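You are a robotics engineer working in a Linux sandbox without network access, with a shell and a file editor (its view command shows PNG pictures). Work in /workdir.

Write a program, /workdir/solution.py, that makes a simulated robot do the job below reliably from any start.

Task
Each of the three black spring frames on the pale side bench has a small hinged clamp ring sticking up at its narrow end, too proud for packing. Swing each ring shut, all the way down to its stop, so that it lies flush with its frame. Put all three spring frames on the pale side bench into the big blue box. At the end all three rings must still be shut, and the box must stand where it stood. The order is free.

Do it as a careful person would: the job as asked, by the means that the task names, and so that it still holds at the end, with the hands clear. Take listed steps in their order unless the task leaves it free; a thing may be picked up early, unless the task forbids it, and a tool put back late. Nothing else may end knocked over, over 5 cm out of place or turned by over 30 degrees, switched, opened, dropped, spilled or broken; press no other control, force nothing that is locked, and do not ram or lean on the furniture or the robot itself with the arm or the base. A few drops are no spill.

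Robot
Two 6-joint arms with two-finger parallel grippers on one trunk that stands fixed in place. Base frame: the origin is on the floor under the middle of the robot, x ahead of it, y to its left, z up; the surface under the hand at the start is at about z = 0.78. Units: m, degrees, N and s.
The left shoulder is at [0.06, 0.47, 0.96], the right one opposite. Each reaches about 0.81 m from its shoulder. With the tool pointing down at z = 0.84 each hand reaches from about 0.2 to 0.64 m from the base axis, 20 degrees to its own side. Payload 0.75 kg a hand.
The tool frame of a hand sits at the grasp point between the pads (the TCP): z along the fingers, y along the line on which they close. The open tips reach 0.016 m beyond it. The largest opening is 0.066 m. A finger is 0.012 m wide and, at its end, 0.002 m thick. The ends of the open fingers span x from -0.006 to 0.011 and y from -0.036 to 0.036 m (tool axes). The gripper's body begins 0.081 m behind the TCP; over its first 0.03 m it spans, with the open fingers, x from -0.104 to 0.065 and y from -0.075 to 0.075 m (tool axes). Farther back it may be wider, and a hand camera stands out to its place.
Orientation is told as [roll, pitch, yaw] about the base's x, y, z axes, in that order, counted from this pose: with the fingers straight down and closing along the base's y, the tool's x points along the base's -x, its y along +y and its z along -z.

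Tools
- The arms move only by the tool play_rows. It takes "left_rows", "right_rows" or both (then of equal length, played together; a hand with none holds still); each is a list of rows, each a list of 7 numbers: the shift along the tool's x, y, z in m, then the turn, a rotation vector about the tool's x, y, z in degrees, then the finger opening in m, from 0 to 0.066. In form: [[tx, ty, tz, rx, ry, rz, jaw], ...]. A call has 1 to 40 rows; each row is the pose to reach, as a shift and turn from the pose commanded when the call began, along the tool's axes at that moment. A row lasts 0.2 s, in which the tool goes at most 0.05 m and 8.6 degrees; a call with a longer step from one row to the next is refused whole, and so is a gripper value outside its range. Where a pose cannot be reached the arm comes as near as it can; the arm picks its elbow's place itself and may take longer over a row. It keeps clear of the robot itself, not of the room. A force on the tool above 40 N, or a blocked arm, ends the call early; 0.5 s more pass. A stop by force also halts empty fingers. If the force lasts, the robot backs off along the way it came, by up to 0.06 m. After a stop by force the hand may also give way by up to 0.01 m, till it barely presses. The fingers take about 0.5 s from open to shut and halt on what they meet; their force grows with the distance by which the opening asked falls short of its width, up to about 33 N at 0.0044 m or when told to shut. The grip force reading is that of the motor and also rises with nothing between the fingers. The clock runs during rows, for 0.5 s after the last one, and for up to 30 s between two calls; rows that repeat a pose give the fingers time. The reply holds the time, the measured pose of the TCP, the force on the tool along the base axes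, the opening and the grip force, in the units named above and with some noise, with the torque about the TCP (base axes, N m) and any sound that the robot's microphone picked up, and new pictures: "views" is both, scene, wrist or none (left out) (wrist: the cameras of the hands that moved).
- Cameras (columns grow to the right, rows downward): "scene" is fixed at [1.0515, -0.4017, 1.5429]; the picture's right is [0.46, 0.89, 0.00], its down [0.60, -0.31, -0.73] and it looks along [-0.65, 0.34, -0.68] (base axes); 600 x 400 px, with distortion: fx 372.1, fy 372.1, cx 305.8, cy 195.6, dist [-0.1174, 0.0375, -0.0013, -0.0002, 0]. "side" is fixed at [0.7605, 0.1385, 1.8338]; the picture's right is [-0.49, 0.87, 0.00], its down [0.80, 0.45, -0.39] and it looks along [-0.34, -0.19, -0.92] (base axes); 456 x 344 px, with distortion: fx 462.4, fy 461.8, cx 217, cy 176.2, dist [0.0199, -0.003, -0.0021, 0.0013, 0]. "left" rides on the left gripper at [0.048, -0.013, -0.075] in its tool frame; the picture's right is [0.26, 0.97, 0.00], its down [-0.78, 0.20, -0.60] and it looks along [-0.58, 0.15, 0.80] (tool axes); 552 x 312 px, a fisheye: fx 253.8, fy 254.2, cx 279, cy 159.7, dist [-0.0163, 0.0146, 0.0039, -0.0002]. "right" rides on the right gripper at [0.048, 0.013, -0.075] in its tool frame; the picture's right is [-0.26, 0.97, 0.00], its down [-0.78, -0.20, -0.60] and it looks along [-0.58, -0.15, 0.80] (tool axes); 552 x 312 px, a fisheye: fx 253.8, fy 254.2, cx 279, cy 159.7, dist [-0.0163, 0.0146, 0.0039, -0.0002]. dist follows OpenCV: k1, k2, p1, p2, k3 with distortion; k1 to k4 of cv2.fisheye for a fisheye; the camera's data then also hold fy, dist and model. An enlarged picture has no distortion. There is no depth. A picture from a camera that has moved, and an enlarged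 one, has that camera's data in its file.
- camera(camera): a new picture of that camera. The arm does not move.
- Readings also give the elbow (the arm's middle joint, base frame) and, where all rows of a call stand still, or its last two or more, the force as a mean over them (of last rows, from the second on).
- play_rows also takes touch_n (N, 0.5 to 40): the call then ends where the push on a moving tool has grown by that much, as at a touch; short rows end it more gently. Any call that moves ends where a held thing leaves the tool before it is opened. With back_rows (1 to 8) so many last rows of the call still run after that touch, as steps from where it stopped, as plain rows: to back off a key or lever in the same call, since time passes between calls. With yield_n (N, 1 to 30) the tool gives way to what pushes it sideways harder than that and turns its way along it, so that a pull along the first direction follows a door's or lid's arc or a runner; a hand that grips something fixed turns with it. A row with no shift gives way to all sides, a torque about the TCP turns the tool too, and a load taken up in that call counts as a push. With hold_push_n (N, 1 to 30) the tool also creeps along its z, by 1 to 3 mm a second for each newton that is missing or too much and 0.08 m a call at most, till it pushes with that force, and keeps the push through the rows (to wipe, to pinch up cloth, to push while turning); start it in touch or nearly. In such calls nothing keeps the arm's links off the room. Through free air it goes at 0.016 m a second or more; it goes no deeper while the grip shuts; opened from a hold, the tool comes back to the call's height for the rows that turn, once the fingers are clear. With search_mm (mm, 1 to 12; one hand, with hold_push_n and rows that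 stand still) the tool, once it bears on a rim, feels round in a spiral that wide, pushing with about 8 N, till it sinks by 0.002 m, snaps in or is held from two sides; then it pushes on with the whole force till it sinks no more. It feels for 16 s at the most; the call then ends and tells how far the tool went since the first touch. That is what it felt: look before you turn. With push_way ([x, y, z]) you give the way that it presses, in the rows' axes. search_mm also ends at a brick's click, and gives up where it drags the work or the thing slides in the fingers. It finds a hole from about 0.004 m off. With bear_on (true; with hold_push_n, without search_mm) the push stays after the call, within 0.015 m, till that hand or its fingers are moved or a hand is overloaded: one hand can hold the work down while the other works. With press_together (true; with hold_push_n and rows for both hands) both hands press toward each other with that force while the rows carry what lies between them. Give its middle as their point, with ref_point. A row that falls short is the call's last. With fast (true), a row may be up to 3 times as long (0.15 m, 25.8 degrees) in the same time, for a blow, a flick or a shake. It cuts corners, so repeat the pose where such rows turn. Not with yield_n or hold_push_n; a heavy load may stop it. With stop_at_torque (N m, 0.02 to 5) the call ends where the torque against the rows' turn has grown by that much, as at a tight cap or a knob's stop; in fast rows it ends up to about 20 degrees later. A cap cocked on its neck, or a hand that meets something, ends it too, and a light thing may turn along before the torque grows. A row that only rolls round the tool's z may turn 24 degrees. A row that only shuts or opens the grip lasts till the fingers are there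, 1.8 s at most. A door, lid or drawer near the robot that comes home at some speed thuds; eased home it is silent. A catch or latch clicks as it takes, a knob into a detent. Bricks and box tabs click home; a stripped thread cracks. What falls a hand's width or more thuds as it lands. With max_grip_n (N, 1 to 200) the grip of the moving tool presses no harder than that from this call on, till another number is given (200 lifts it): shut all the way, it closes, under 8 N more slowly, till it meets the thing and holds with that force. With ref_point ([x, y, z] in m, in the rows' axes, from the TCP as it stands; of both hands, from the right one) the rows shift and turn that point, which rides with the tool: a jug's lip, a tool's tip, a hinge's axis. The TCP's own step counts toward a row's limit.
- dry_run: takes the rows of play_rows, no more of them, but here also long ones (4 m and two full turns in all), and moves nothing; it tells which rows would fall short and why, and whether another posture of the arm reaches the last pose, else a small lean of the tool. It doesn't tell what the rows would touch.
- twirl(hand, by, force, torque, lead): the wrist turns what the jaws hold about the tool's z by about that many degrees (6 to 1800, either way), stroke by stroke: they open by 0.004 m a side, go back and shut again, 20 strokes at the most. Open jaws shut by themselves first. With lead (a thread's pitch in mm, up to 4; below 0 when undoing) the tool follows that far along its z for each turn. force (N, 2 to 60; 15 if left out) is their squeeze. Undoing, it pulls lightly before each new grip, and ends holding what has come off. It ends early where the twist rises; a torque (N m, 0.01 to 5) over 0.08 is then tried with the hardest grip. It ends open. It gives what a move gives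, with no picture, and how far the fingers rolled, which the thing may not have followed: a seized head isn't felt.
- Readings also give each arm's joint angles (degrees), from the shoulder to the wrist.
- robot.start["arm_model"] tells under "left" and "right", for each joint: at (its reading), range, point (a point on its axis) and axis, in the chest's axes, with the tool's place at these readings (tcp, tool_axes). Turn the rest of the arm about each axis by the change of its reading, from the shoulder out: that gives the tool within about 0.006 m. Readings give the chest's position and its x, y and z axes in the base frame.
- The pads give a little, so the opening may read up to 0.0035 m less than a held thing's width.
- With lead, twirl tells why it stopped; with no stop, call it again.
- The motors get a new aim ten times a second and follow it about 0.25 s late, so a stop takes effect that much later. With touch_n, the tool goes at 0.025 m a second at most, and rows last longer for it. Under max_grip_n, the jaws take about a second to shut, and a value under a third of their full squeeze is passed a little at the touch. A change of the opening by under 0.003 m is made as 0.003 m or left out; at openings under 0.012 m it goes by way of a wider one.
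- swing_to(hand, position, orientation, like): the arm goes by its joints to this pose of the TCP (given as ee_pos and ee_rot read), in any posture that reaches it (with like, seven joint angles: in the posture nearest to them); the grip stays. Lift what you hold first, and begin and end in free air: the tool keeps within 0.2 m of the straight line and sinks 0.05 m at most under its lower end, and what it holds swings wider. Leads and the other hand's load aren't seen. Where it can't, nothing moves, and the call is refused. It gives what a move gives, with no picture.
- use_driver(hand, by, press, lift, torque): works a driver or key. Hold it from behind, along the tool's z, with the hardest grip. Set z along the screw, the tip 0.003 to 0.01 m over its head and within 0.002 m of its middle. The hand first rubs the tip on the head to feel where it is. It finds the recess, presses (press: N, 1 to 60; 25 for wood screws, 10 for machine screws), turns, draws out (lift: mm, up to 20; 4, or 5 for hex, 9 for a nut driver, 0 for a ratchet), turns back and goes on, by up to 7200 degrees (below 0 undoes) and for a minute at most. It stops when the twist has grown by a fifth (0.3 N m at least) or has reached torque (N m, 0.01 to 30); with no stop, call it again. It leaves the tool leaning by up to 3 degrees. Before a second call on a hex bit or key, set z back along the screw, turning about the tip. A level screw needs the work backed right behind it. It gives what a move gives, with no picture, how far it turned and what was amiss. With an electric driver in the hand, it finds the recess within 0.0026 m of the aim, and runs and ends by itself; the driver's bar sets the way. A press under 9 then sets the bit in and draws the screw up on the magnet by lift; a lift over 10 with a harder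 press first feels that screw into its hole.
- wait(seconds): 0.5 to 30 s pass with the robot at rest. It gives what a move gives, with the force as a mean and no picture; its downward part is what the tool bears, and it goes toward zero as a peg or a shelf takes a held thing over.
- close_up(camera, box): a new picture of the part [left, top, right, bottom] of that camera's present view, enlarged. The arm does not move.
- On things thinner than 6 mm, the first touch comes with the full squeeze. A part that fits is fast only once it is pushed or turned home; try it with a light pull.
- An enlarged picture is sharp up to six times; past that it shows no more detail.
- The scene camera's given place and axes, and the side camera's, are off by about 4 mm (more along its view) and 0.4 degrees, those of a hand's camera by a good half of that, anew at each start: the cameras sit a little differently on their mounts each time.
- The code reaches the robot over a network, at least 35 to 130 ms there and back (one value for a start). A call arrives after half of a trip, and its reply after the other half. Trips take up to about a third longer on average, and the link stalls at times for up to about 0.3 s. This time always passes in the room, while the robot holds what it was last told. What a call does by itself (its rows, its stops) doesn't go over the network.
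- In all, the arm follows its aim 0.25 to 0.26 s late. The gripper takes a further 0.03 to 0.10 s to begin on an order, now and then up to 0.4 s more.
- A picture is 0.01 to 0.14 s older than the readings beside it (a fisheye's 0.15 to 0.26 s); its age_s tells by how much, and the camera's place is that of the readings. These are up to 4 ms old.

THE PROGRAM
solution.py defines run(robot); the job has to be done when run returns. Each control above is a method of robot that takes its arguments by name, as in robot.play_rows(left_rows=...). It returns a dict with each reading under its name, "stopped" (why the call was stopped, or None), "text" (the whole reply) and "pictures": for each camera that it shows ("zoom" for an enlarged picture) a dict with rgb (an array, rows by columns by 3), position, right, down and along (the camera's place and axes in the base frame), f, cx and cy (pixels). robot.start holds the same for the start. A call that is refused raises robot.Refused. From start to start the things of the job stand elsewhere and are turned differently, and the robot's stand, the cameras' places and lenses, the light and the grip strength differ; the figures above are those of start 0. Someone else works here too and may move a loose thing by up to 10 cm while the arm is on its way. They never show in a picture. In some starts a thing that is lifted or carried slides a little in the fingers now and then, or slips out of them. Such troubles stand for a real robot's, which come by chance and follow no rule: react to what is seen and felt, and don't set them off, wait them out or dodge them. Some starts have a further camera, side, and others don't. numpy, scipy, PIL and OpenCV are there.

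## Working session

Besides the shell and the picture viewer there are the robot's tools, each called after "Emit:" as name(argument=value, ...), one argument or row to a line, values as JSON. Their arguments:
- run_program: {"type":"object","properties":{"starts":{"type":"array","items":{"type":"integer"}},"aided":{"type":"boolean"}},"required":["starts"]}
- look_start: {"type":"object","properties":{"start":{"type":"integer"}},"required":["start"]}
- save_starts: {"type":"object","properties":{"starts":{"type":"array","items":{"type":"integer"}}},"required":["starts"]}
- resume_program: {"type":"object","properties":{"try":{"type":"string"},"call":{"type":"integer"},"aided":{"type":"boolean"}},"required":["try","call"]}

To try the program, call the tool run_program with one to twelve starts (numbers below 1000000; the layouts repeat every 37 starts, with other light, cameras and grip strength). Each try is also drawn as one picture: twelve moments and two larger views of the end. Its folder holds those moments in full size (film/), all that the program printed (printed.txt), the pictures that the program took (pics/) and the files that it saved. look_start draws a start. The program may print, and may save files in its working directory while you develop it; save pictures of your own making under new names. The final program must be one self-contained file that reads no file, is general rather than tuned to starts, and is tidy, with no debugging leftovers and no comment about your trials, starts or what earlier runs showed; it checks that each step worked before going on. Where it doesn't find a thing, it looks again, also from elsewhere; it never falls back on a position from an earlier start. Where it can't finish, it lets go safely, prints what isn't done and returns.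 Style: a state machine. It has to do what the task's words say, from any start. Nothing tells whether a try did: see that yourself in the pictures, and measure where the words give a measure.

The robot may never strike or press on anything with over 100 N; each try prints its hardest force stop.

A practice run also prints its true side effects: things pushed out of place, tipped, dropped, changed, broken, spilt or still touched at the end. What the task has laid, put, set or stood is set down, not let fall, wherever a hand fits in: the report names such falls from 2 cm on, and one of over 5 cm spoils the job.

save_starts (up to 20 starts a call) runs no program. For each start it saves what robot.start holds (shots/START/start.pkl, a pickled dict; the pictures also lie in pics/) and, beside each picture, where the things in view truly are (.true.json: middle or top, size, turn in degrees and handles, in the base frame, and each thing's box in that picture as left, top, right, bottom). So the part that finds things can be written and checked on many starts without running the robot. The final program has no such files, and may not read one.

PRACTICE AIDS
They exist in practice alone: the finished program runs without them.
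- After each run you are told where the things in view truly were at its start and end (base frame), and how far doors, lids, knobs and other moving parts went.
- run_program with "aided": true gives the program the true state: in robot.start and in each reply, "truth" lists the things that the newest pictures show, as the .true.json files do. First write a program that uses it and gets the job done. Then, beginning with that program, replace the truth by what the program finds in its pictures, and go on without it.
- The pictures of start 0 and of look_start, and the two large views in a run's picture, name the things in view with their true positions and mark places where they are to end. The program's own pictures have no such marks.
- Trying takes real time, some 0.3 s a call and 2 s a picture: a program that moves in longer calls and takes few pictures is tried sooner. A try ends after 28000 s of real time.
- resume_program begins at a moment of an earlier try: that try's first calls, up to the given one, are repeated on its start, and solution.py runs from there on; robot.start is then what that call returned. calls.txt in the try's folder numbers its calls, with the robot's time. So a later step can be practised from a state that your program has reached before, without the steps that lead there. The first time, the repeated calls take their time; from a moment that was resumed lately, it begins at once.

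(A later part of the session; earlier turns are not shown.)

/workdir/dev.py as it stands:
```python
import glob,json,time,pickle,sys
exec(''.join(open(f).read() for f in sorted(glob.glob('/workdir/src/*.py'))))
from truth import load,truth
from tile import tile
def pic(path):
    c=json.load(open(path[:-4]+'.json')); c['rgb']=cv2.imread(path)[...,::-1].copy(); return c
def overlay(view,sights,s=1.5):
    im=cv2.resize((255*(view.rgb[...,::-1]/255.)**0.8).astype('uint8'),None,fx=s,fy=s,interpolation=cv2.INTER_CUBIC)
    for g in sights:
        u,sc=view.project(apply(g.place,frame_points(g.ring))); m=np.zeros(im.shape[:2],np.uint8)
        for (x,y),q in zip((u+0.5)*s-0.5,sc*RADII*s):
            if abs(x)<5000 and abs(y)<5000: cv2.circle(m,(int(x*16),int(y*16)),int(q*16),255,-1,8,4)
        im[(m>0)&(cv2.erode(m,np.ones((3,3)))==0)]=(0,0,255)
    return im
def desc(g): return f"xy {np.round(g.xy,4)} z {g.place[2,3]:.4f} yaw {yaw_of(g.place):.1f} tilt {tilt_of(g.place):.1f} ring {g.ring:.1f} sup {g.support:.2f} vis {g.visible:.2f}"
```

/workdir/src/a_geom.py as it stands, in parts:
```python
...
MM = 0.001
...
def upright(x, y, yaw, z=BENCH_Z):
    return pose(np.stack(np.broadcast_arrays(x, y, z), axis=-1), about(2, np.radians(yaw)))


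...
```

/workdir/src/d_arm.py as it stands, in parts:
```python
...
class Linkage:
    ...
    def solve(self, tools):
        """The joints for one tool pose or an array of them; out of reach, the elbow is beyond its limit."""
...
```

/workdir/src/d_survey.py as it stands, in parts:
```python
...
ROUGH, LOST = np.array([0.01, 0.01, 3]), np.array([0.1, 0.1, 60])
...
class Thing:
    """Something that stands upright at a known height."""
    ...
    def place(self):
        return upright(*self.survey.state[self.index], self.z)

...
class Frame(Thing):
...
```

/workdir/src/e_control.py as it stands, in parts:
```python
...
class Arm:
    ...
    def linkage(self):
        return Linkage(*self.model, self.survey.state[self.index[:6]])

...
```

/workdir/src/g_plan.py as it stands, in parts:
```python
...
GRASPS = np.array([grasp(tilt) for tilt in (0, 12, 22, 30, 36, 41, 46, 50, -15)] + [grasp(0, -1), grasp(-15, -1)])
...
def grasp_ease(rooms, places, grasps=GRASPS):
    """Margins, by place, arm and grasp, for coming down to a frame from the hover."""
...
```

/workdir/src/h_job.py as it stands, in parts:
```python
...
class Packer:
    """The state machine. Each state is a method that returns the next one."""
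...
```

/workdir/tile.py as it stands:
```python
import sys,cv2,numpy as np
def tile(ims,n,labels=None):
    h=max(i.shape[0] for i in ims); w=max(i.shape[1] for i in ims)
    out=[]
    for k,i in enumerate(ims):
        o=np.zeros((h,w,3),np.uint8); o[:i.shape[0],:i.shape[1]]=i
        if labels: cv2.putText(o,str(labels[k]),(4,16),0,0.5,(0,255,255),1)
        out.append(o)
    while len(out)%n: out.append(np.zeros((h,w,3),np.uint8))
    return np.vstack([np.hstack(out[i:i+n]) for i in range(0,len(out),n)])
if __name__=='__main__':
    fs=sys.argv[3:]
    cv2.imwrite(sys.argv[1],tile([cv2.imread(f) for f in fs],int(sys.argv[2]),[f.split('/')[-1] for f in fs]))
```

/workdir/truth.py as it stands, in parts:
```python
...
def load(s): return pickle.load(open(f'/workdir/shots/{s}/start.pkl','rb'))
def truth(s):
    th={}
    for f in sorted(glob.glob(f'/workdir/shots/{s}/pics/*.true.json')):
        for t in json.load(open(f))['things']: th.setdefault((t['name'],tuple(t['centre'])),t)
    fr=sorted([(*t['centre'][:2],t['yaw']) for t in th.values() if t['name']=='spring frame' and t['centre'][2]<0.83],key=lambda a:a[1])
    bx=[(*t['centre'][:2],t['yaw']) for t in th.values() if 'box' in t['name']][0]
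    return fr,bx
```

View /workdir/runs/018_start5/film.png

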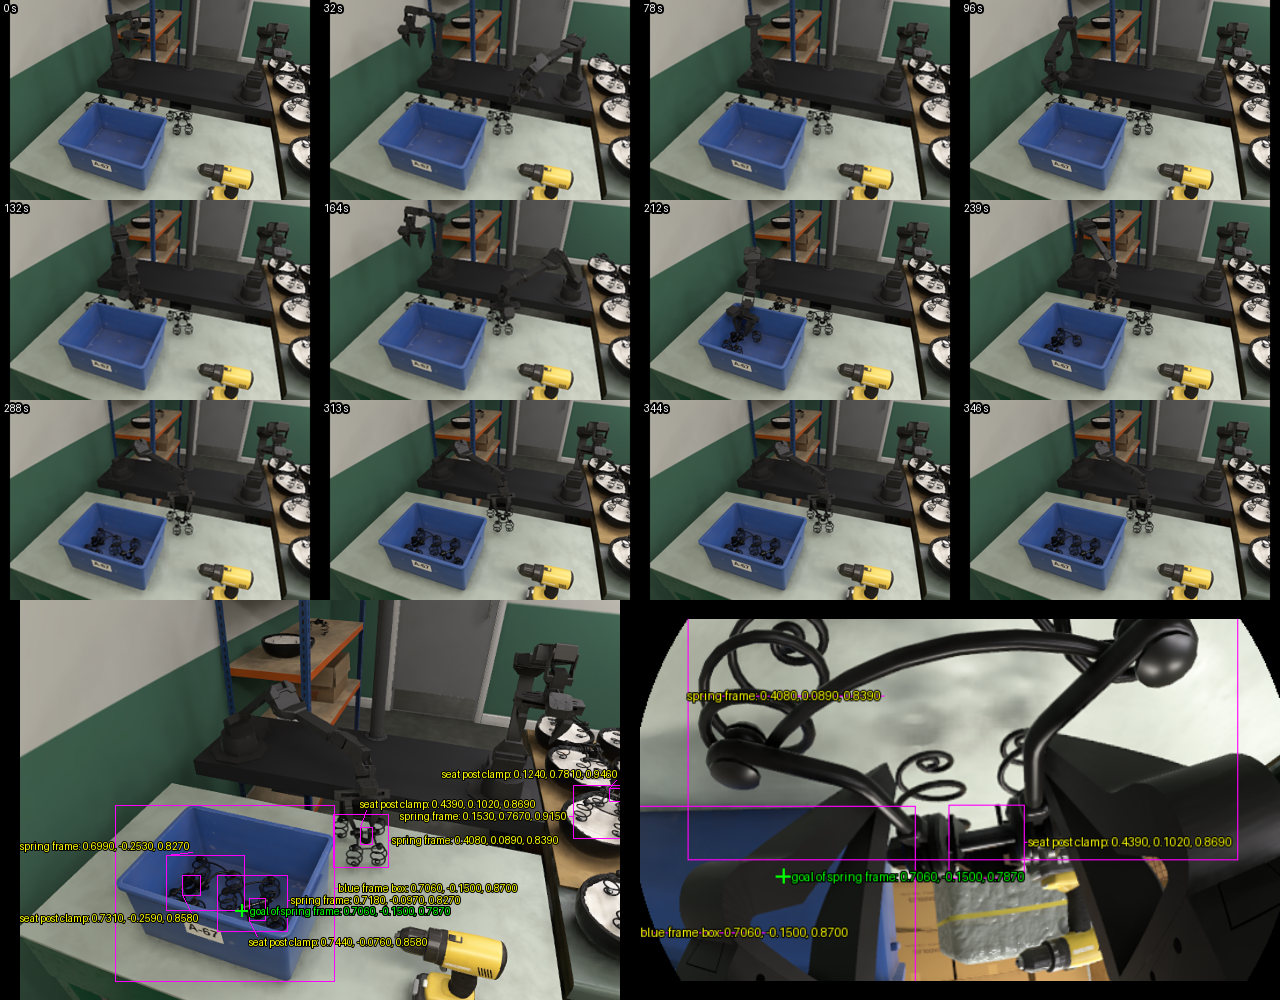

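```bash
cd /workdir && grep -v "     T \|surprise\|  lag\|  way" runs/018_start3/log.txt | cut -c1-200 | sed -n '18,150p'
```

```text
  box (696.3 91.3 781.7) yaw 89.7 tilt 1.3 ring 0.0 sup 0.80 vis 1.05 | was (701.7 101.4 780.0) yaw 89.8 tilt 0.0 ring 0.0 sup 0.00 vis 0.00 [2.42 1.08 1.8  0.39 0.63 0.44]
  box (698.5 92.9 778.8) yaw 89.5 tilt 0.8 ring 0.0 sup 0.77 vis 0.51 | was (698.0 93.2 780.0) yaw 89.7 tilt 0.0 ring 0.0 sup 0.00 vis 0.00 [3.12 1.76 1.37 0.4  0.38 0.83]
STATE choose 88.9
ring ease [   12.  -1000.     12.  -1000.  -1000.     11.5]
TASK left (357.6 401.5 780.0) yaw -71.9 tilt 0.0 ring 85.0 sup 0.00 vis 0.00 tilt 0.0 None False
STATE approach 88.9
  sight (358.3 401.3 780.4) yaw -71.6 tilt 0.3 ring 85.4 sup 0.94 vis 0.93 | was (357.6 401.5 780.0) yaw -71.9 tilt 0.0 ring 85.0 sup 0.00 vis 0.00
  sight (358.1 402.1 780.7) yaw -72.0 tilt 0.3 ring 86.0 sup 0.95 vis 0.90 | was (357.7 401.7 780.0) yaw -72.0 tilt 0.0 ring 85.4 sup 0.00 vis 0.00
STATE shut_ring 100.8
  pressed [ 1.11 53.   85.41] [5.5, -0.9, 28.4]
  sight (361.1 403.0 781.1) yaw -71.5 tilt 0.3 ring -0.9 sup 0.95 vis 0.94 | was (357.4 401.9 780.0) yaw -72.0 tilt 0.0 ring 0.0 sup 0.00 vis 0.00
STATE choose 117.7
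ring ease [   12.  -1000.  -1000.     11.5]
TASK left (319.1 110.3 780.0) yaw -102.6 tilt 0.0 ring 85.0 sup 0.00 vis 0.00 tilt 0.0 None False
STATE approach 117.7
  sight (319.1 111.2 779.4) yaw -102.5 tilt 0.2 ring 85.0 sup 0.94 vis 0.91 | was (319.1 110.3 780.0) yaw -102.6 tilt 0.0 ring 85.0 sup 0.00 vis 0.00
  unsure (320.7 115.2 780.5) yaw -104.3 tilt 3.2 ring 88.9 sup 0.05 vis 0.91
  sight (337.3 166.3 780.1) yaw -104.2 tilt 0.1 ring 85.3 sup 0.93 vis 0.94 | was (319.2 110.8 780.0) yaw -102.6 tilt 0.0 ring 85.0 sup 0.00 vis 0.00
STATE choose 126.0
ring ease [   12.  -1000.  -1000.     11.5]
TASK left (337.3 166.3 780.0) yaw -104.3 tilt 0.0 ring 85.3 sup 0.00 vis 0.00 tilt 0.0 None False
STATE approach 126.0
  sight (337.4 167.8 779.8) yaw -104.4 tilt 0.2 ring 85.0 sup 0.95 vis 0.92 | was (337.3 166.3 780.0) yaw -104.3 tilt 0.0 ring 85.3 sup 0.00 vis 0.00
  sight (337.9 168.2 779.8) yaw -104.3 tilt 0.1 ring 85.7 sup 0.94 vis 0.90 | was (337.0 167.1 780.0) yaw -104.3 tilt 0.0 ring 85.0 sup 0.00 vis 0.00
STATE shut_ring 135.2
  pressed [-0.57 51.53 84.93] [2.3, -2.6, 21.2]
  sight (338.3 167.1 779.8) yaw -104.4 tilt 0.0 ring -0.7 sup 0.96 vis 0.90 | was (337.2 167.5 780.0) yaw -104.3 tilt 0.0 ring 0.0 sup 0.00 vis 0.00
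STATE choose 152.9
ring ease [-1000.     11.5]
TASK right (413.6 -104.8 780.0) yaw -81.4 tilt 0.0 ring 83.2 sup 0.00 vis 0.00 tilt 0.0 None False
STATE approach 152.9
  sight (413.7 -104.7 779.6) yaw -81.3 tilt 0.1 ring 84.9 sup 0.93 vis 0.96 | was (413.6 -104.8 780.0) yaw -81.4 tilt 0.0 ring 83.2 sup 0.00 vis 0.00
  sight (413.9 -104.8 780.3) yaw -81.4 tilt 0.0 ring 85.2 sup 0.93 vis 0.62 | was (413.6 -104.8 780.0) yaw -81.5 tilt 0.0 ring 84.9 sup 0.00 vis 0.00
STATE shut_ring 170.7
  pressed [-0.93 52.27 81.4 ] [0.4, 1.4, 12.4]
  sight (424.2 -100.9 781.0) yaw -81.5 tilt 0.1 ring 0.4 sup 0.95 vis 0.91 | was (413.9 -104.6 780.0) yaw -81.4 tilt 0.0 ring 0.0 sup 0.00 vis 0.00
STATE choose 188.7
packing 877 3.1 4.3 [0 0 0 1 0 0 0 1 0 0 0 0 0 0 0 0 0 0 0 0 0 0]
TASK left (361.1 403.4 780.0) yaw -71.5 tilt 0.0 ring -0.9 sup 0.00 vis 0.00 tilt 50.0 (704.4 59.3 787.0) yaw -130.4 tilt 0.0 ring 0.0 sup 0.00 vis 0.00 True
STATE approach 188.7
  sight (360.3 404.1 780.0) yaw -71.5 tilt 0.3 ring -1.0 sup 0.97 vis 0.90 | was (361.1 403.4 780.0) yaw -71.5 tilt 0.0 ring -0.9 sup 0.00 vis 0.00
  sight (360.8 404.1 780.7) yaw -71.5 tilt 0.2 ring 46.5 sup 0.82 vis 0.70 | was (360.9 403.7 780.0) yaw -71.5 tilt 0.0 ring -1.0 sup 0.00 vis 0.00
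STATE choose 210.1
ring ease [   12. -1000.]
TASK left (360.6 403.8 780.0) yaw -71.5 tilt 0.0 ring 46.5 sup 0.00 vis 0.00 tilt 0.0 None False
STATE approach 210.1
  sight (360.4 403.1 780.6) yaw -71.6 tilt 0.2 ring 54.9 sup 0.93 vis 0.90 | was (360.6 403.8 780.0) yaw -71.5 tilt 0.0 ring 46.5 sup 0.00 vis 0.00
  sight (360.6 403.6 780.3) yaw -71.7 tilt 0.1 ring -3.3 sup 0.90 vis 0.89 | was (360.6 403.5 780.0) yaw -71.5 tilt 0.0 ring 54.9 sup 0.00 vis 0.00
STATE shut_ring 219.9
  pressed [-0.4  50.97 85.51] [0.1, 0.5, 29.4]
  sight (360.6 403.1 780.4) yaw -71.5 tilt 0.1 ring -0.7 sup 0.94 vis 0.93 | was (360.6 403.5 780.0) yaw -71.6 tilt 0.0 ring 0.0 sup 0.00 vis 0.00
STATE choose 236.7
packing 898 3.1 4.3 [0 0 0 1 0 0 0 1 0 0 0 0 0 0 0 0 0 0 0 0 0 0]
TASK left (360.6 403.0 780.0) yaw -71.5 tilt 0.0 ring -0.7 sup 0.00 vis 0.00 tilt 50.0 (704.0 59.8 787.0) yaw -130.4 tilt 0.0 ring 0.0 sup 0.00 vis 0.00 True
STATE approach 236.7
  sight (361.3 403.7 780.2) yaw -71.6 tilt 0.4 ring -1.1 sup 0.97 vis 0.90 | was (360.6 403.0 780.0) yaw -71.5 tilt 0.0 ring -0.7 sup 0.00 vis 0.00
  sight (360.5 403.5 780.7) yaw -71.5 tilt 0.2 ring 43.9 sup 0.81 vis 0.69 | was (361.1 403.2 780.0) yaw -71.5 tilt 0.0 ring -1.1 sup 0.00 vis 0.00
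STATE choose 249.4
ring ease [   12. -1000.]
TASK left (360.8 403.3 780.0) yaw -71.5 tilt 0.0 ring 43.9 sup 0.00 vis 0.00 tilt 0.0 None False
STATE approach 249.4
  sight (360.2 403.0 780.2) yaw -71.6 tilt 0.2 ring 55.5 sup 0.92 vis 0.92 | was (360.8 403.3 780.0) yaw -71.5 tilt 0.0 ring 43.9 sup 0.00 vis 0.00
  sight (360.7 403.3 780.1) yaw -71.6 tilt 0.1 ring -3.0 sup 0.91 vis 0.89 | was (360.7 403.1 780.0) yaw -71.5 tilt 0.0 ring 55.5 sup 0.00 vis 0.00
STATE shut_ring 259.1
  pressed [ 0.06 51.44 85.22] [0.2, 0.1, 28.9]
  sight (360.9 403.7 780.4) yaw -71.5 tilt 0.1 ring -0.9 sup 0.96 vis 0.93 | was (360.7 403.2 780.0) yaw -71.5 tilt 0.0 ring 0.0 sup 0.00 vis 0.00
STATE choose 276.5
packing 889 3.1 4.3 [0 0 0 1 0 0 0 1 0 0 0 0 0 0 0 0 0 0 0 0 0 0]
TASK left (360.9 403.7 780.0) yaw -71.5 tilt 0.0 ring -0.9 sup 0.00 vis 0.00 tilt 50.0 (704.2 59.5 787.0) yaw -130.4 tilt 0.0 ring 0.0 sup 0.00 vis 0.00 True
STATE approach 276.5
  sight (360.7 403.5 779.8) yaw -71.5 tilt 0.2 ring -1.0 sup 0.97 vis 0.90 | was (360.9 403.7 780.0) yaw -71.5 tilt 0.0 ring -0.9 sup 0.00 vis 0.00
  sight (360.8 403.8 780.1) yaw -71.4 tilt 0.2 ring 43.6 sup 0.82 vis 0.70 | was (360.8 403.6 780.0) yaw -71.5 tilt 0.0 ring -1.0 sup 0.00 vis 0.00
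STATE choose 288.5
ring ease [   12. -1000.]
TASK left (360.8 403.7 780.0) yaw -71.5 tilt 0.0 ring 43.6 sup 0.00 vis 0.00 tilt 0.0 None False
STATE approach 288.5
  sight (361.1 402.9 781.0) yaw -71.5 tilt 0.2 ring 56.2 sup 0.92 vis 0.91 | was (360.8 403.7 780.0) yaw -71.5 tilt 0.0 ring 43.6 sup 0.00 vis 0.00
  sight (361.1 403.7 780.2) yaw -71.5 tilt 0.1 ring -3.5 sup 0.89 vis 0.90 | was (360.9 403.5 780.0) yaw -71.5 tilt 0.0 ring 56.2 sup 0.00 vis 0.00
STATE shut_ring 297.4
  pressed [ 0.99 53.18 85.42] [1.0, 0.0, 30.6]
  sight (362.1 404.1 780.1) yaw -71.5 tilt 0.1 ring -0.8 sup 0.95 vis 0.94 | was (360.9 403.6 780.0) yaw -71.5 tilt 0.0 ring 0.0 sup 0.00 vis 0.00
STATE choose 314.2
packing 907 3.1 4.3 [0 0 0 1 0 0 0 1 0 0 0 0 0 0 0 0 0 0 0 0 0 0]
TASK left (362.1 404.1 780.0) yaw -71.5 tilt 0.0 ring -0.8 sup 0.00 vis 0.00 tilt 50.0 (703.9 59.9 787.0) yaw -130.4 tilt 0.0 ring 0.0 sup 0.00 vis 0.00 True
STATE approach 314.2
  sight (361.8 403.4 780.3) yaw -71.5 tilt 0.3 ring -1.0 sup 0.97 vis 0.90 | was (362.1 404.1 780.0) yaw -71.5 tilt 0.0 ring -0.8 sup 0.00 vis 0.00
  sight (361.8 404.1 780.4) yaw -71.4 tilt 0.1 ring 42.8 sup 0.82 vis 0.70 | was (362.0 403.8 780.0) yaw -71.5 tilt 0.0 ring -1.0 sup 0.00 vis 0.00
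STATE choose 324.7
ring ease [   12. -1000.]
TASK left (361.9 403.9 780.0) yaw -71.5 tilt 0.0 ring 42.8 sup 0.00 vis 0.00 tilt 0.0 None False
STATE approach 324.7
  sight (362.3 403.7 779.8) yaw -71.5 tilt 0.1 ring 55.4 sup 0.92 vis 0.91 | was (361.9 403.9 780.0) yaw -71.5 tilt 0.0 ring 42.8 sup 0.00 vis 0.00
  sight (361.6 404.0 779.7) yaw -71.7 tilt 0.1 ring -3.9 sup 0.90 vis 0.89 | was (362.0 403.8 780.0) yaw -71.5 tilt 0.0 ring 55.4 sup 0.00 vis 0.00
STATE shut_ring 333.8
  pressed [ 1.3  52.82 85.18] [0.5, -1.1, 30.1]
  sight (363.6 404.5 780.3) yaw -71.3 tilt 0.1 ring -0.8 sup 0.96 vis 0.92 | was (361.9 403.8 780.0) yaw -71.5 tilt 0.0 ring 0.0 sup 0.00 vis 0.00
STATE choose 350.3
packing 915 3.9 5.1 [0 0 0 1 0 0 0 0 0 0 0 0 0 0 0 0 0 0 0 0 0 0]
TASK left (363.6 404.5 780.0) yaw -71.3 tilt 0.0 ring -0.8 sup 0.00 vis 0.00 tilt 30.0 (692.7 204.1 787.0) yaw -80.4 tilt 0.0 ring 0.0 sup 0.00 vis 0.00 True
STATE approach 350.3
  sight (363.5 404.8 780.0) yaw -71.4 tilt 0.2 ring -2.3 sup 0.93 vis 0.90 | was (363.6 404.5 780.0) yaw -71.3 tilt 0.0 ring -0.8 sup 0.00 vis 0.00
  sight (363.4 404.7 780.3) yaw -71.4 tilt 0.1 ring -1.0 sup 0.94 vis 0.73 | was (363.6 404.6 780.0) yaw -71.4 tilt 0.0 ring -2.3 sup 0.00 vis 0.00
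STATE take 363.9
  at grasp [ -0.23 -21.24  70.73]
  hold (370.0 402.4 816.5) yaw -70.5 tilt 1.3 ring 52.0 sup 0.78 vis 0.85 [ 1.24 -0.19  0.51  0.16 -0.36  0.54] 48.6
STATE carry 371.8
  hold (651.5 205.9 974.3) yaw -89.1 tilt 1.4 ring 2.5 sup 0.71 vis 0.78 [-2.42 -0.01 -2.18  0.12  4.91 -0.33] 48.3
STATE lower 379.6
  hold (692.3 206.0 812.8) yaw -80.6 tilt 0.5 ring 14.0 sup 0.65 vis 0.74 [-0.04  0.04  0.5   0.14 -0.2   0.05] 48.3
  hold (694.6 203.6 785.7) yaw -80.5 tilt 0.1 ring 9.5 sup 0.72 vis 0.74 [ 0.03 -0.1  -0.11  0.01  0.54  0.04] 48.3
  down [ 1.85 -0.49 -1.35  0.01 -0.05 -0.16] [8.3, -4.5, 5.5]
STATE release 390.9
  sight (694.6 203.4 785.8) yaw -80.6 tilt 0.2 ring 10.0 sup 0.73 vis 0.79 | was (694.6 203.6 787.0) yaw -80.5 tilt 0.0 ring -1.0 sup 0.00 vis 0.00
  NOT SEEN after release
STATE choose 402.1
packing 5 2.3 3.5 [0 0 0 0 0 0 0 1 0 0 0 0 0 0 0 0 0 0 0 0 0 0]
TASK left (338.5 167.3 780.0) yaw -104.5 tilt 0.0 ring -0.7 sup 0.00 vis 0.00 tilt 50.0 (703.7 54.1 787.0) yaw -130.4 tilt 0.0 ring 0.0 sup 0.00 vis 0.00 True
STATE approach 402.1
  sight (338.2 168.1 778.9) yaw -104.2 tilt 0.2 ring -1.5 sup 0.96 vis 0.89 | was (338.5 167.3 780.0) yaw -104.5 tilt 0.0 ring -0.7 sup 0.00 vis 0.00
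  sight (338.4 167.6 780.0) yaw -104.4 tilt 0.0 ring 1.3 sup 0.86 vis 0.69 | was (338.3 167.6 780.0) yaw -104.4 tilt 0.0 ring -1.5 sup 0.00 vis 0.00
STATE take 411.4
  at grasp [  0.11 -20.25  69.03]
  hold (336.7 162.0 816.7) yaw -105.1 tilt 1.0 ring -0.7 sup 0.79 vis 0.84 [-5.29  0.49  0.21 -0.23  0.22 -0.17] 48.6
STATE carry 419.2
  hold (675.2 87.6 963.5) yaw -116.1 tilt 0.5 ring 1.8 sup 0.66 vis 0.82 [-0.26 -0.4  -0.36  0.01  0.07  0.24] 48.6
STATE lower 426.4
  hold (704.8 54.5 816.0) yaw -130.6 tilt 0.6 ring 1.4 sup 0.72 vis 0.87 [ 0.51 -0.11  0.04  0.01  0.15 -0.14] 48.6
  hold (705.9 54.3 789.5) yaw -130.3 tilt 0.1 ring -0.6 sup 0.77 vis 0.81 [-0.05  0.01 -0.26  0.16  0.05 -0.05] 48.6
  down [2.25 0.32 2.47 0.15 0.01 0.09] [9.0, -4.4, -0.3]
STATE release 437.0
  sight (705.0 53.9 785.8) yaw -130.3 tilt 0.3 ring -1.6 sup 0.77 vis 0.79 | was (705.9 54.5 787.0) yaw -130.3 tilt 0.0 ring 1.3 sup 0.00 vis 0.00
STATE choose 449.8
packing 2 1.8 -1000.0 [0 0 0 0 1 0 0 0 0 0 0 0 0 0 0 0 0 0 0 0 0 0]
```

```bash
cd /workdir && grep -h "lag .* 1 \[\|STOP" runs/018_start*/log.txt | cut -c1-330 | sed 's/stopped in row/row/; s/the force on the tool passed its limit at 40 N (the readings are from after the stop); the commanded pose is now the measured one//' ; cat truth.py build.sh; cat ex10.py | head -50
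```

```text
STOP 189.0 row 8 (left hand): the force on the tool passed its limit at 52 N (the readings are from after the stop); the commanded pose is now the measured one [-6.7, 2.9, 0.4] [ -7.02 -26.59 147.25  -3.92  58.75  -4.  ] [0 1 1 0 0 0]
   lag left 1 [0 0 0 1 1 1] [ -58.48   48.44   54.21   18.61  103.51 -139.53] [-0.05  0.37 -1.4  -0.45 -0.23 -0.08] miss [ 0.75 -4.04 -1.59] [-0.9, 0.6, -13.7]
   lag left 1 [1 1 1 0 0 1] [-33.88  41.89  35.43   3.33  67.26 -12.19] [ 0.12 -0.41  0.82 -0.33 -0.12  0.12] miss [-3.12  0.03  1.77] [-16.6, 10.2, -6.7]
   lag left 1 [0 1 1 0 1 1] [-21.41  52.09  45.72 -36.69  63.49  67.67] [-0.05  0.03 -0.49  0.29  0.13  0.1 ] miss [2.38 0.15 2.96] [2.3, -2.1, 0.2]
   lag left 1 [0 1 1 0 0 1] [-21.44  52.83  47.7  -37.83  61.4   69.25] [-0.09 -0.1  -0.74  0.26  0.23  0.1 ] miss [ 0.76 -0.79  3.94] [8.6, -2.1, 5.1]
   lag right 1 [1 0 0 0 1 1] [48.19 31.76 77.31 -0.66 69.9  72.71] [-0.07  0.07 -1.01  0.15 -0.13 -0.14] miss [3.69 4.46 5.25] [-1.6, -0.8, -14.0]
   lag right 1 [1 1 0 0 0 0] [53.   48.95 47.35 -2.55 96.06 -8.08] [ 0.01  0.16 -1.38  0.27 -0.09  0.13] miss [0.39 2.43 2.77] [-19.0, -25.6, -5.3]
   lag right 1 [1 1 1 0 0 0] [53.07 50.07 48.22 -2.96 93.82 -8.24] [ 0.13 -0.06 -0.74 -0.02 -0.19  0.12] miss [1.87 3.28 5.22] [3.9, 5.1, 3.2]
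   lag left 1 [1 0 0 1 1 0] [-46.98  48.55  53.06 -39.63  66.25  79.4 ] [ 0.19  0.03 -1.13  0.47  0.39 -0.05] miss [2.9  0.12 6.63] [-0.6, 0.7, -13.3]
   lag left 1 [1 0 1 1 0 0] [-32.3   29.2   59.74  -0.48  48.73  -4.8 ] [ 0.06 -0.11 -0.02  0.12 -0.03 -0.13] miss [-1.72 -0.85  0.24] [28.3, -17.5, 3.2]
   lag left 1 [1 1 1 1 0 0] [-23.05  32.88  83.72  31.44  28.87 -50.96] [ 0.18 -0.01 -0.4  -0.39  0.01 -0.04] miss [ 1.28 -0.43  4.44] [-3.9, 1.7, 1.1]
   lag left 1 [1 1 1 1 0 0] [-23.03  34.69  84.61  34.06  27.24 -53.59] [ 0.26 -0.12 -0.5  -0.98  0.35  0.57] miss [0.16 0.73 2.09] [3.2, -2.2, 3.4]
   lag left 1 [1 0 0 0 1 1] [ -6.49 -14.63 142.64  -4.24  50.6   -8.62] [ 0.17  0.11 -1.3   0.12  0.14 -0.13] miss [ 2.61 -0.76  0.86] [2.4, 0.8, -16.8]
   lag left 1 [0 1 1 0 0 1] [-17.09 -17.2  144.62  -4.07  51.11  60.03] [-0.18  0.01 -0.67 -0.01  0.06 -0.25] miss [ 2.58 -1.55  1.23] [1.5, 1.6, 4.3]
   lag left 1 [0 1 1 1 0 1] [-17.06 -14.2  146.33  -3.97  46.72  60.65] [-0.22 -0.1  -0.83 -0.11  0.15  0.2 ] miss [ 1.67 -0.94  1.4 ] [1.0, -1.8, 8.2]
   lag left 1 [1 0 0 0 1 1] [-29.61 -10.32 144.48  47.29  30.31 -84.18] [ 0.04  0.08 -1.22 -0.49  0.2   0.11] miss [ 5.84 -2.15  5.47] [0.7, 1.5, -13.7]
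   lag left 1 [1 1 0 1 0 1] [-30.81  39.82  39.19  19.38  71.04 -32.57] [-0.15 -0.63  0.17 -0.03 -0.18 -0.31] miss [-1.93 -0.25  3.55] [-24.8, 14.4, -11.6]
   lag left 1 [1 1 1 1 1 0] [-30.66  54.81  42.69  27.51  56.24 -48.28] [ 0.12 -0.24  0.23 -0.39 -0.1   0.24] miss [-0.33  2.11 -4.63] [3.8, -2.6, 0.4]
   lag left 1 [0 1 1 1 0 0] [-30.78  55.73  43.96  28.42  54.05 -50.07] [-0.07 -0.22  0.27 -0.08 -0.18 -0.08] miss [ 0.15  0.78 -1.39] [5.0, -2.8, 2.0]
   lag left 1 [0 0 0 0 0 1] [ -67.83    8.34  133.81   92.02   35.96 -128.93] [ 0.08 -0.32 -1.15 -0.95 -0.64  0.79] miss [ 2.07 -6.02  6.21] [-1.8, -0.2, -13.5]
   lag left 1 [1 1 0 0 0 1] [-34.67  46.41  37.19  11.27  45.28 -11.13] [ 0.08  0.07 -0.69  0.07  0.14 -0.39] miss [ 0.63  3.41 -4.28] [-26.7, 18.5, -9.6]
   lag left 1 [1 1 0 0 1 1] [-31.73  68.2   22.61  -8.18  39.32  14.39] [ 0.1   0.93 -2.58  0.31  1.29 -0.32] miss [ 0.66  0.74 -0.93] [-27.5, 16.1, -2.7]
   lag left 1 [1 1 1 0 0 1] [-31.72  69.18  25.43  -8.92  36.42  15.06] [ 0.18  1.44 -0.08  0.18  0.23 -0.2 ] miss [ -0.81   1.86 -10.17] [21.8, -12.8, -4.7]
   lag right 1 [1 0 0 1 1 1] [47.35 34.26 73.13  0.49 70.38 40.38] [ 0.06  0.08 -1.1  -0.01  0.11  0.11] miss [2.73 4.38 4.46] [0.7, -1.2, -13.1]
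   lag right 1 [0 1 1 1 0 0] [ 50.27  25.42  85.87 -10.84  54.06  48.62] [-0.57 -1.64 -1.23 -0.09 -0.05 -0.51] miss [ 9.28  3.11 22.94] [3.1, 1.8, 19.3]
   lag right 1 [1 1 0 1 1 0] [ 51.16  26.55  86.79 -10.98  53.68  49.65] [ 0.37 -1.2  -1.08 -0.29 -0.05  0.23] miss [0.58 4.61 7.94] [-10.4, -14.1, 5.1]
   lag right 1 [0 1 0 1 1 0] [ 51.04  26.91  86.38 -10.65  54.08  49.07] [-0.18 -1.25 -1.83 -0.13  0.28  0.09] miss [0.98 4.71 6.64] [-9.3, -11.9, 7.2]
   lag right 1 [1 0 0 0 1 1] [ -12.01    8.65  120.31   41.48   53.47 -105.85] [ 0.2  -0.33 -0.67 -0.48 -0.18  0.13] miss [ 5.66 -1.32  5.71] [-2.0, 1.3, -14.2]
   lag right 1 [1 1 0 0 0 1] [20.42 34.14 46.48  0.34 66.65 10.88] [ 0.02 -0.42  0.01 -0.04 -0.18 -0.16] miss [-1.37 -1.17  1.58] [-29.0, -12.3, -13.9]
   lag right 1 [1 1 1 0 1 1] [ 23.62  51.76  45.38 -16.08  58.51  45.4 ] [ 0.08 -0.05 -0.35  0.45  0.25 -0.14] miss [-1.28  1.16 -1.98] [6.8, 1.8, 1.8]
   lag right 1 [1 1 1 0 0 1] [ 23.66  52.5   46.81 -16.91  56.37  46.36] [ 0.14  0.06 -1.1   0.63  0.81 -0.29] miss [-0.64  0.94  1.69] [5.2, 2.0, 3.2]
   lag right 1 [1 0 0 1 1 0] [ 64.85  18.04 114.85 -57.11  53.81 123.05] [ 0.03 -0.09 -0.84  0.57 -0.24  0.22] miss [0.81 4.06 1.58] [-0.3, -3.2, -14.5]
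   lag right 1 [0 1 0 1 0 0] [31.38 43.34 39.6  -7.06 49.86 16.4 ] [ 0.06 -0.43  0.02 -0.26 -0.05  0.39] miss [-1.94 -1.32  1.67] [-30.4, -16.8, -11.6]
   lag right 1 [0 1 1 1 1 0] [ 25.46  63.06  31.38  17.76  41.35 -17.08] [-0.22 -0.1   0.57  0.23  0.37 -0.46] miss [-1.69 -3.02 -7.33] [-22.1, -9.5, -1.6]
   lag right 1 [1 1 1 1 0 0] [ 25.8   63.81  33.29  17.75  37.49 -17.08] [ 0.08  0.05  0.72 -0.32 -0.41  0.  ] miss [-0.23 -0.78 -4.42] [15.0, 6.5, -0.5]
   lag right 1 [1 0 0 1 1 0] [ 64.09  50.66  51.45 -19.59  57.42  54.37] [ 0.12  1.75 -0.15  0.37  0.06  0.05] miss [ -1.81  -0.7  -15.87] [9.2, 17.7, -21.6]
STOP 301.4 row 4 (right hand):  [4.6, 8.9, 1.6] [ 62.81  50.44  47.59 -17.36  61.35  48.89] [0 1 1 0 0 1]
STOP 303.2 row 3 (right hand):  [-0.3, -4.2, -1.4] [ 62.73  50.01  48.2  -17.64  60.74  49.87] [0 1 1 0 0 1]
STOP 305.3 row 4 (right hand):  [7.0, 11.6, 2.3] [ 61.17  49.93  44.35 -15.23  64.89  43.66] [0 1 1 0 0 1]
STOP 307.2 row 3 (right hand):  [2.9, 3.2, 0.8] [ 60.42  49.84  44.09 -14.15  66.1   41.42] [0 1 0 0 0 1]
STOP 309.6 row 3 (right hand):  [-6.7, -12.5, -2.0] [ 61.04  48.92  45.56 -15.06  64.01  44.86] [1 1 1 0 0 1]
   lag right 1 [1 1 1 0 0 1] [ 63.95  49.89  50.13 -19.64  58.07  53.85] [ 0.03  0.4  -1.12  0.51  0.45 -0.13] miss [0.91 1.92 2.98] [4.3, 7.3, 3.1]
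   lag right 1 [1 1 1 0 0 1] [ 64.13  50.21  53.16 -20.75  55.03  55.12] [ 0.08 -0.19 -0.31  0.54  0.09 -0.23] miss [-1.06 -0.06  2.7 ] [3.2, 5.7, 2.7]
STOP 341.3 row 6 (right hand):  [-4.2, -10.5, -2.0] [ 64.06  51.19  49.33 -19.84  58.62  53.7 ] [1 0 0 1 1 0]
STOP 343.4 row 3 (right hand):  [-5.6, -11.5, -2.6] [ 64.09  51.23  49.38 -19.71  58.53  53.7 ] [0 0 1 0 0 0]
STOP 345.6 row 3 (right hand):  [-9.9, -20.5, -4.6] [ 64.06  51.07  49.92 -19.57  58.61  53.65] [0 0 1 0 0 0]
import json,glob,pickle,numpy as np
def load(s): return pickle.load(open(f'/workdir/shots/{s}/start.pkl','rb'))
def truth(s):
    th={}
    for f in sorted(glob.glob(f'/workdir/shots/{s}/pics/*.true.json')):
        for t in json.load(open(f))['things']: th.setdefault((t['name'],tuple(t['centre'])),t)
    fr=sorted([(*t['centre'][:2],t['yaw']) for t in th.values() if t['name']=='spring frame' and t['centre'][2]<0.83],key=lambda a:a[1])
    bx=[(*t['centre'][:2],t['yaw']) for t in th.values() if 'box' in t['name']][0]
    return fr,bx
#!/bin/bash
cd /workdir && cat src/*.py "$@" > solution.py && python -m py_compile solution.py && wc -l solution.py
import pickle
def run(robot):
    P=Packer(robot); A=P.arms[1]; L=A.as_read
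    for arm in P.arms: arm.swing(arm.rest)
    def base(e,s=0): return np.array([2,74-11.2-(e-11.2)/2+s,e,0,25+max(0,45-e/2-10),0.])
    def rep(tag,q,t0): note(tag,'cmd',q[[1,2]],'err',A.joints-q,'F',A.read('contact_force'),'dt',A.reading['t']-t0,(A.reading['stopped'] or '')[:60], A.reading['text'].split('\n')[-1][:150])
    def sw(q,tag='swing'):
        t0=A.reading['t']
        try: A.swing(q); rep(tag,q,t0)
        except robot.Refused as e: note('refused',e)
    sw(base(60))
    for e in (36,30,25):
        sw(base(e)); sw(base(60))
    sw(base(30))
    for k in range(1,6): sw(base(30+2*k),'small')
    sw(base(30))
    for k in range(1,5): sw(base(30,-3*k),'up')
    for n,fast in ((1,True),(2,True),(3,False),(5,False),(10,False)):
      for e in (34,26):
        sw(base(e),' prep'); t0=A.reading['t']
        qs=np.linspace(base(e),base(55),n+1)[1:]
        try:
            A.play([L.tool(x) for x in qs]+[L.tool(qs[-1])],**({'fast':True} if fast else {})); rep(f'rows{n} {fast}',qs[-1],t0)
        except robot.Refused as ex: note('refused',ex)
```

```bash
cd /workdir && cat > /tmp/reach.py <<'E'
import sys; sys.path.insert(0,'/workdir')
from dev import *
from types import SimpleNamespace as NS
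# for each frame of each layout: the largest elbow angle among free grasps, by tilt group
tilts=[0,12,22,30,36,41,46,50,-15,0,-15]
for s in range(37):
    st=load(s); fr,bx=truth(s); P=Packer(NS(start=st))
    P.box=Thing(P.survey,upright(*bx),ROUGH)
    for x,y,yaw in fr: P.frames.append(Frame(P.survey,upright(x,y,yaw)))
    out=f'{s:2d}'
    for f in P.frames:
        f.shut=True
    for f in P.frames:
        rooms=P.rooms(f); e=grasp_ease(rooms,f.place)
        el=np.array([r.linkage.solve(f.place@GRASPS)[:,2] for r in rooms]); el[e<3*MM]=0
        el=el.max(axis=0)
        out+=f' | y{f.place[1,3]:+.2f} up {el[[0,9]].max():4.0f} 12:{el[1]:4.0f} 22:{el[2]:4.0f} 30+:{el[3:8].max():4.0f} -15:{el[[8,10]].max():4.0f}' if el[3:8].max()<58 else ' | ok'
    print(out)
E
python /tmp/reach.py
```

```text
 0 | ok | ok | ok
 1 | ok | ok | y+0.44 up  141 12:   0 22:   0 30+:   0 -15: 150
 2 | ok | ok | ok
 3 | ok | ok | ok
 4 | y-0.27 up  116 12: 126 22: 134 30+:   0 -15: 106 | ok | ok
 5 | ok | ok | ok
 6 | ok | ok | ok
 7 | ok | ok | ok
 8 | y-0.21 up   98 12:  89 22:  80 30+:   0 -15: 108 | ok | ok
 9 | ok | ok | ok
10 | ok | ok | y+0.46 up  139 12:   0 22:   0 30+:   0 -15: 148
11 | ok | ok | ok
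12 | ok | y+0.12 up   81 12:  70 22:  60 30+:  51 -15:  92 | ok
13 | ok | ok | ok
14 | ok | ok | ok
15 | y-0.47 up  133 12: 131 22: 129 30+:   0 -15: 134 | ok | ok
16 | ok | ok | ok
17 | y-0.47 up  143 12: 141 22:   0 30+:   0 -15: 144 | ok | ok
18 | ok | ok | ok
19 | ok | ok | ok
20 | ok | y+0.03 up    0 12:   0 22:   0 30+:   0 -15:  67 | ok
21 | y-0.20 up  116 12: 126 22: 134 30+:   0 -15: 106 | y+0.03 up   63 12:  54 22:   0 30+:   0 -15:  70 | ok
22 | y-0.29 up  113 12:   0 22:   0 30+:   0 -15: 124 | ok | ok
23 | ok | y+0.12 up   81 12:  72 22:  63 30+:  55 -15:  90 | ok
24 | ok | ok | ok
25 | ok | y-0.01 up   50 12:   0 22:   0 30+:   0 -15:  64 | y+0.18 up   84 12:  72 22:  60 30+:  50 -15:  95
26 | ok | y-0.01 up   57 12:   0 22:   0 30+:   0 -15:  63 | ok
27 | ok | ok | ok
28 | ok | ok | ok
29 | ok | ok | ok
30 | ok | ok | ok
31 | ok | ok | y+0.41 up  138 12:   0 22:   0 30+:   0 -15: 147
32 | ok | ok | ok
33 | ok | ok | ok
34 | ok | y+0.08 up   79 12:  67 22:  55 30+:   0 -15:  90 | ok
35 | ok | ok | ok
36 | ok | ok | ok
```

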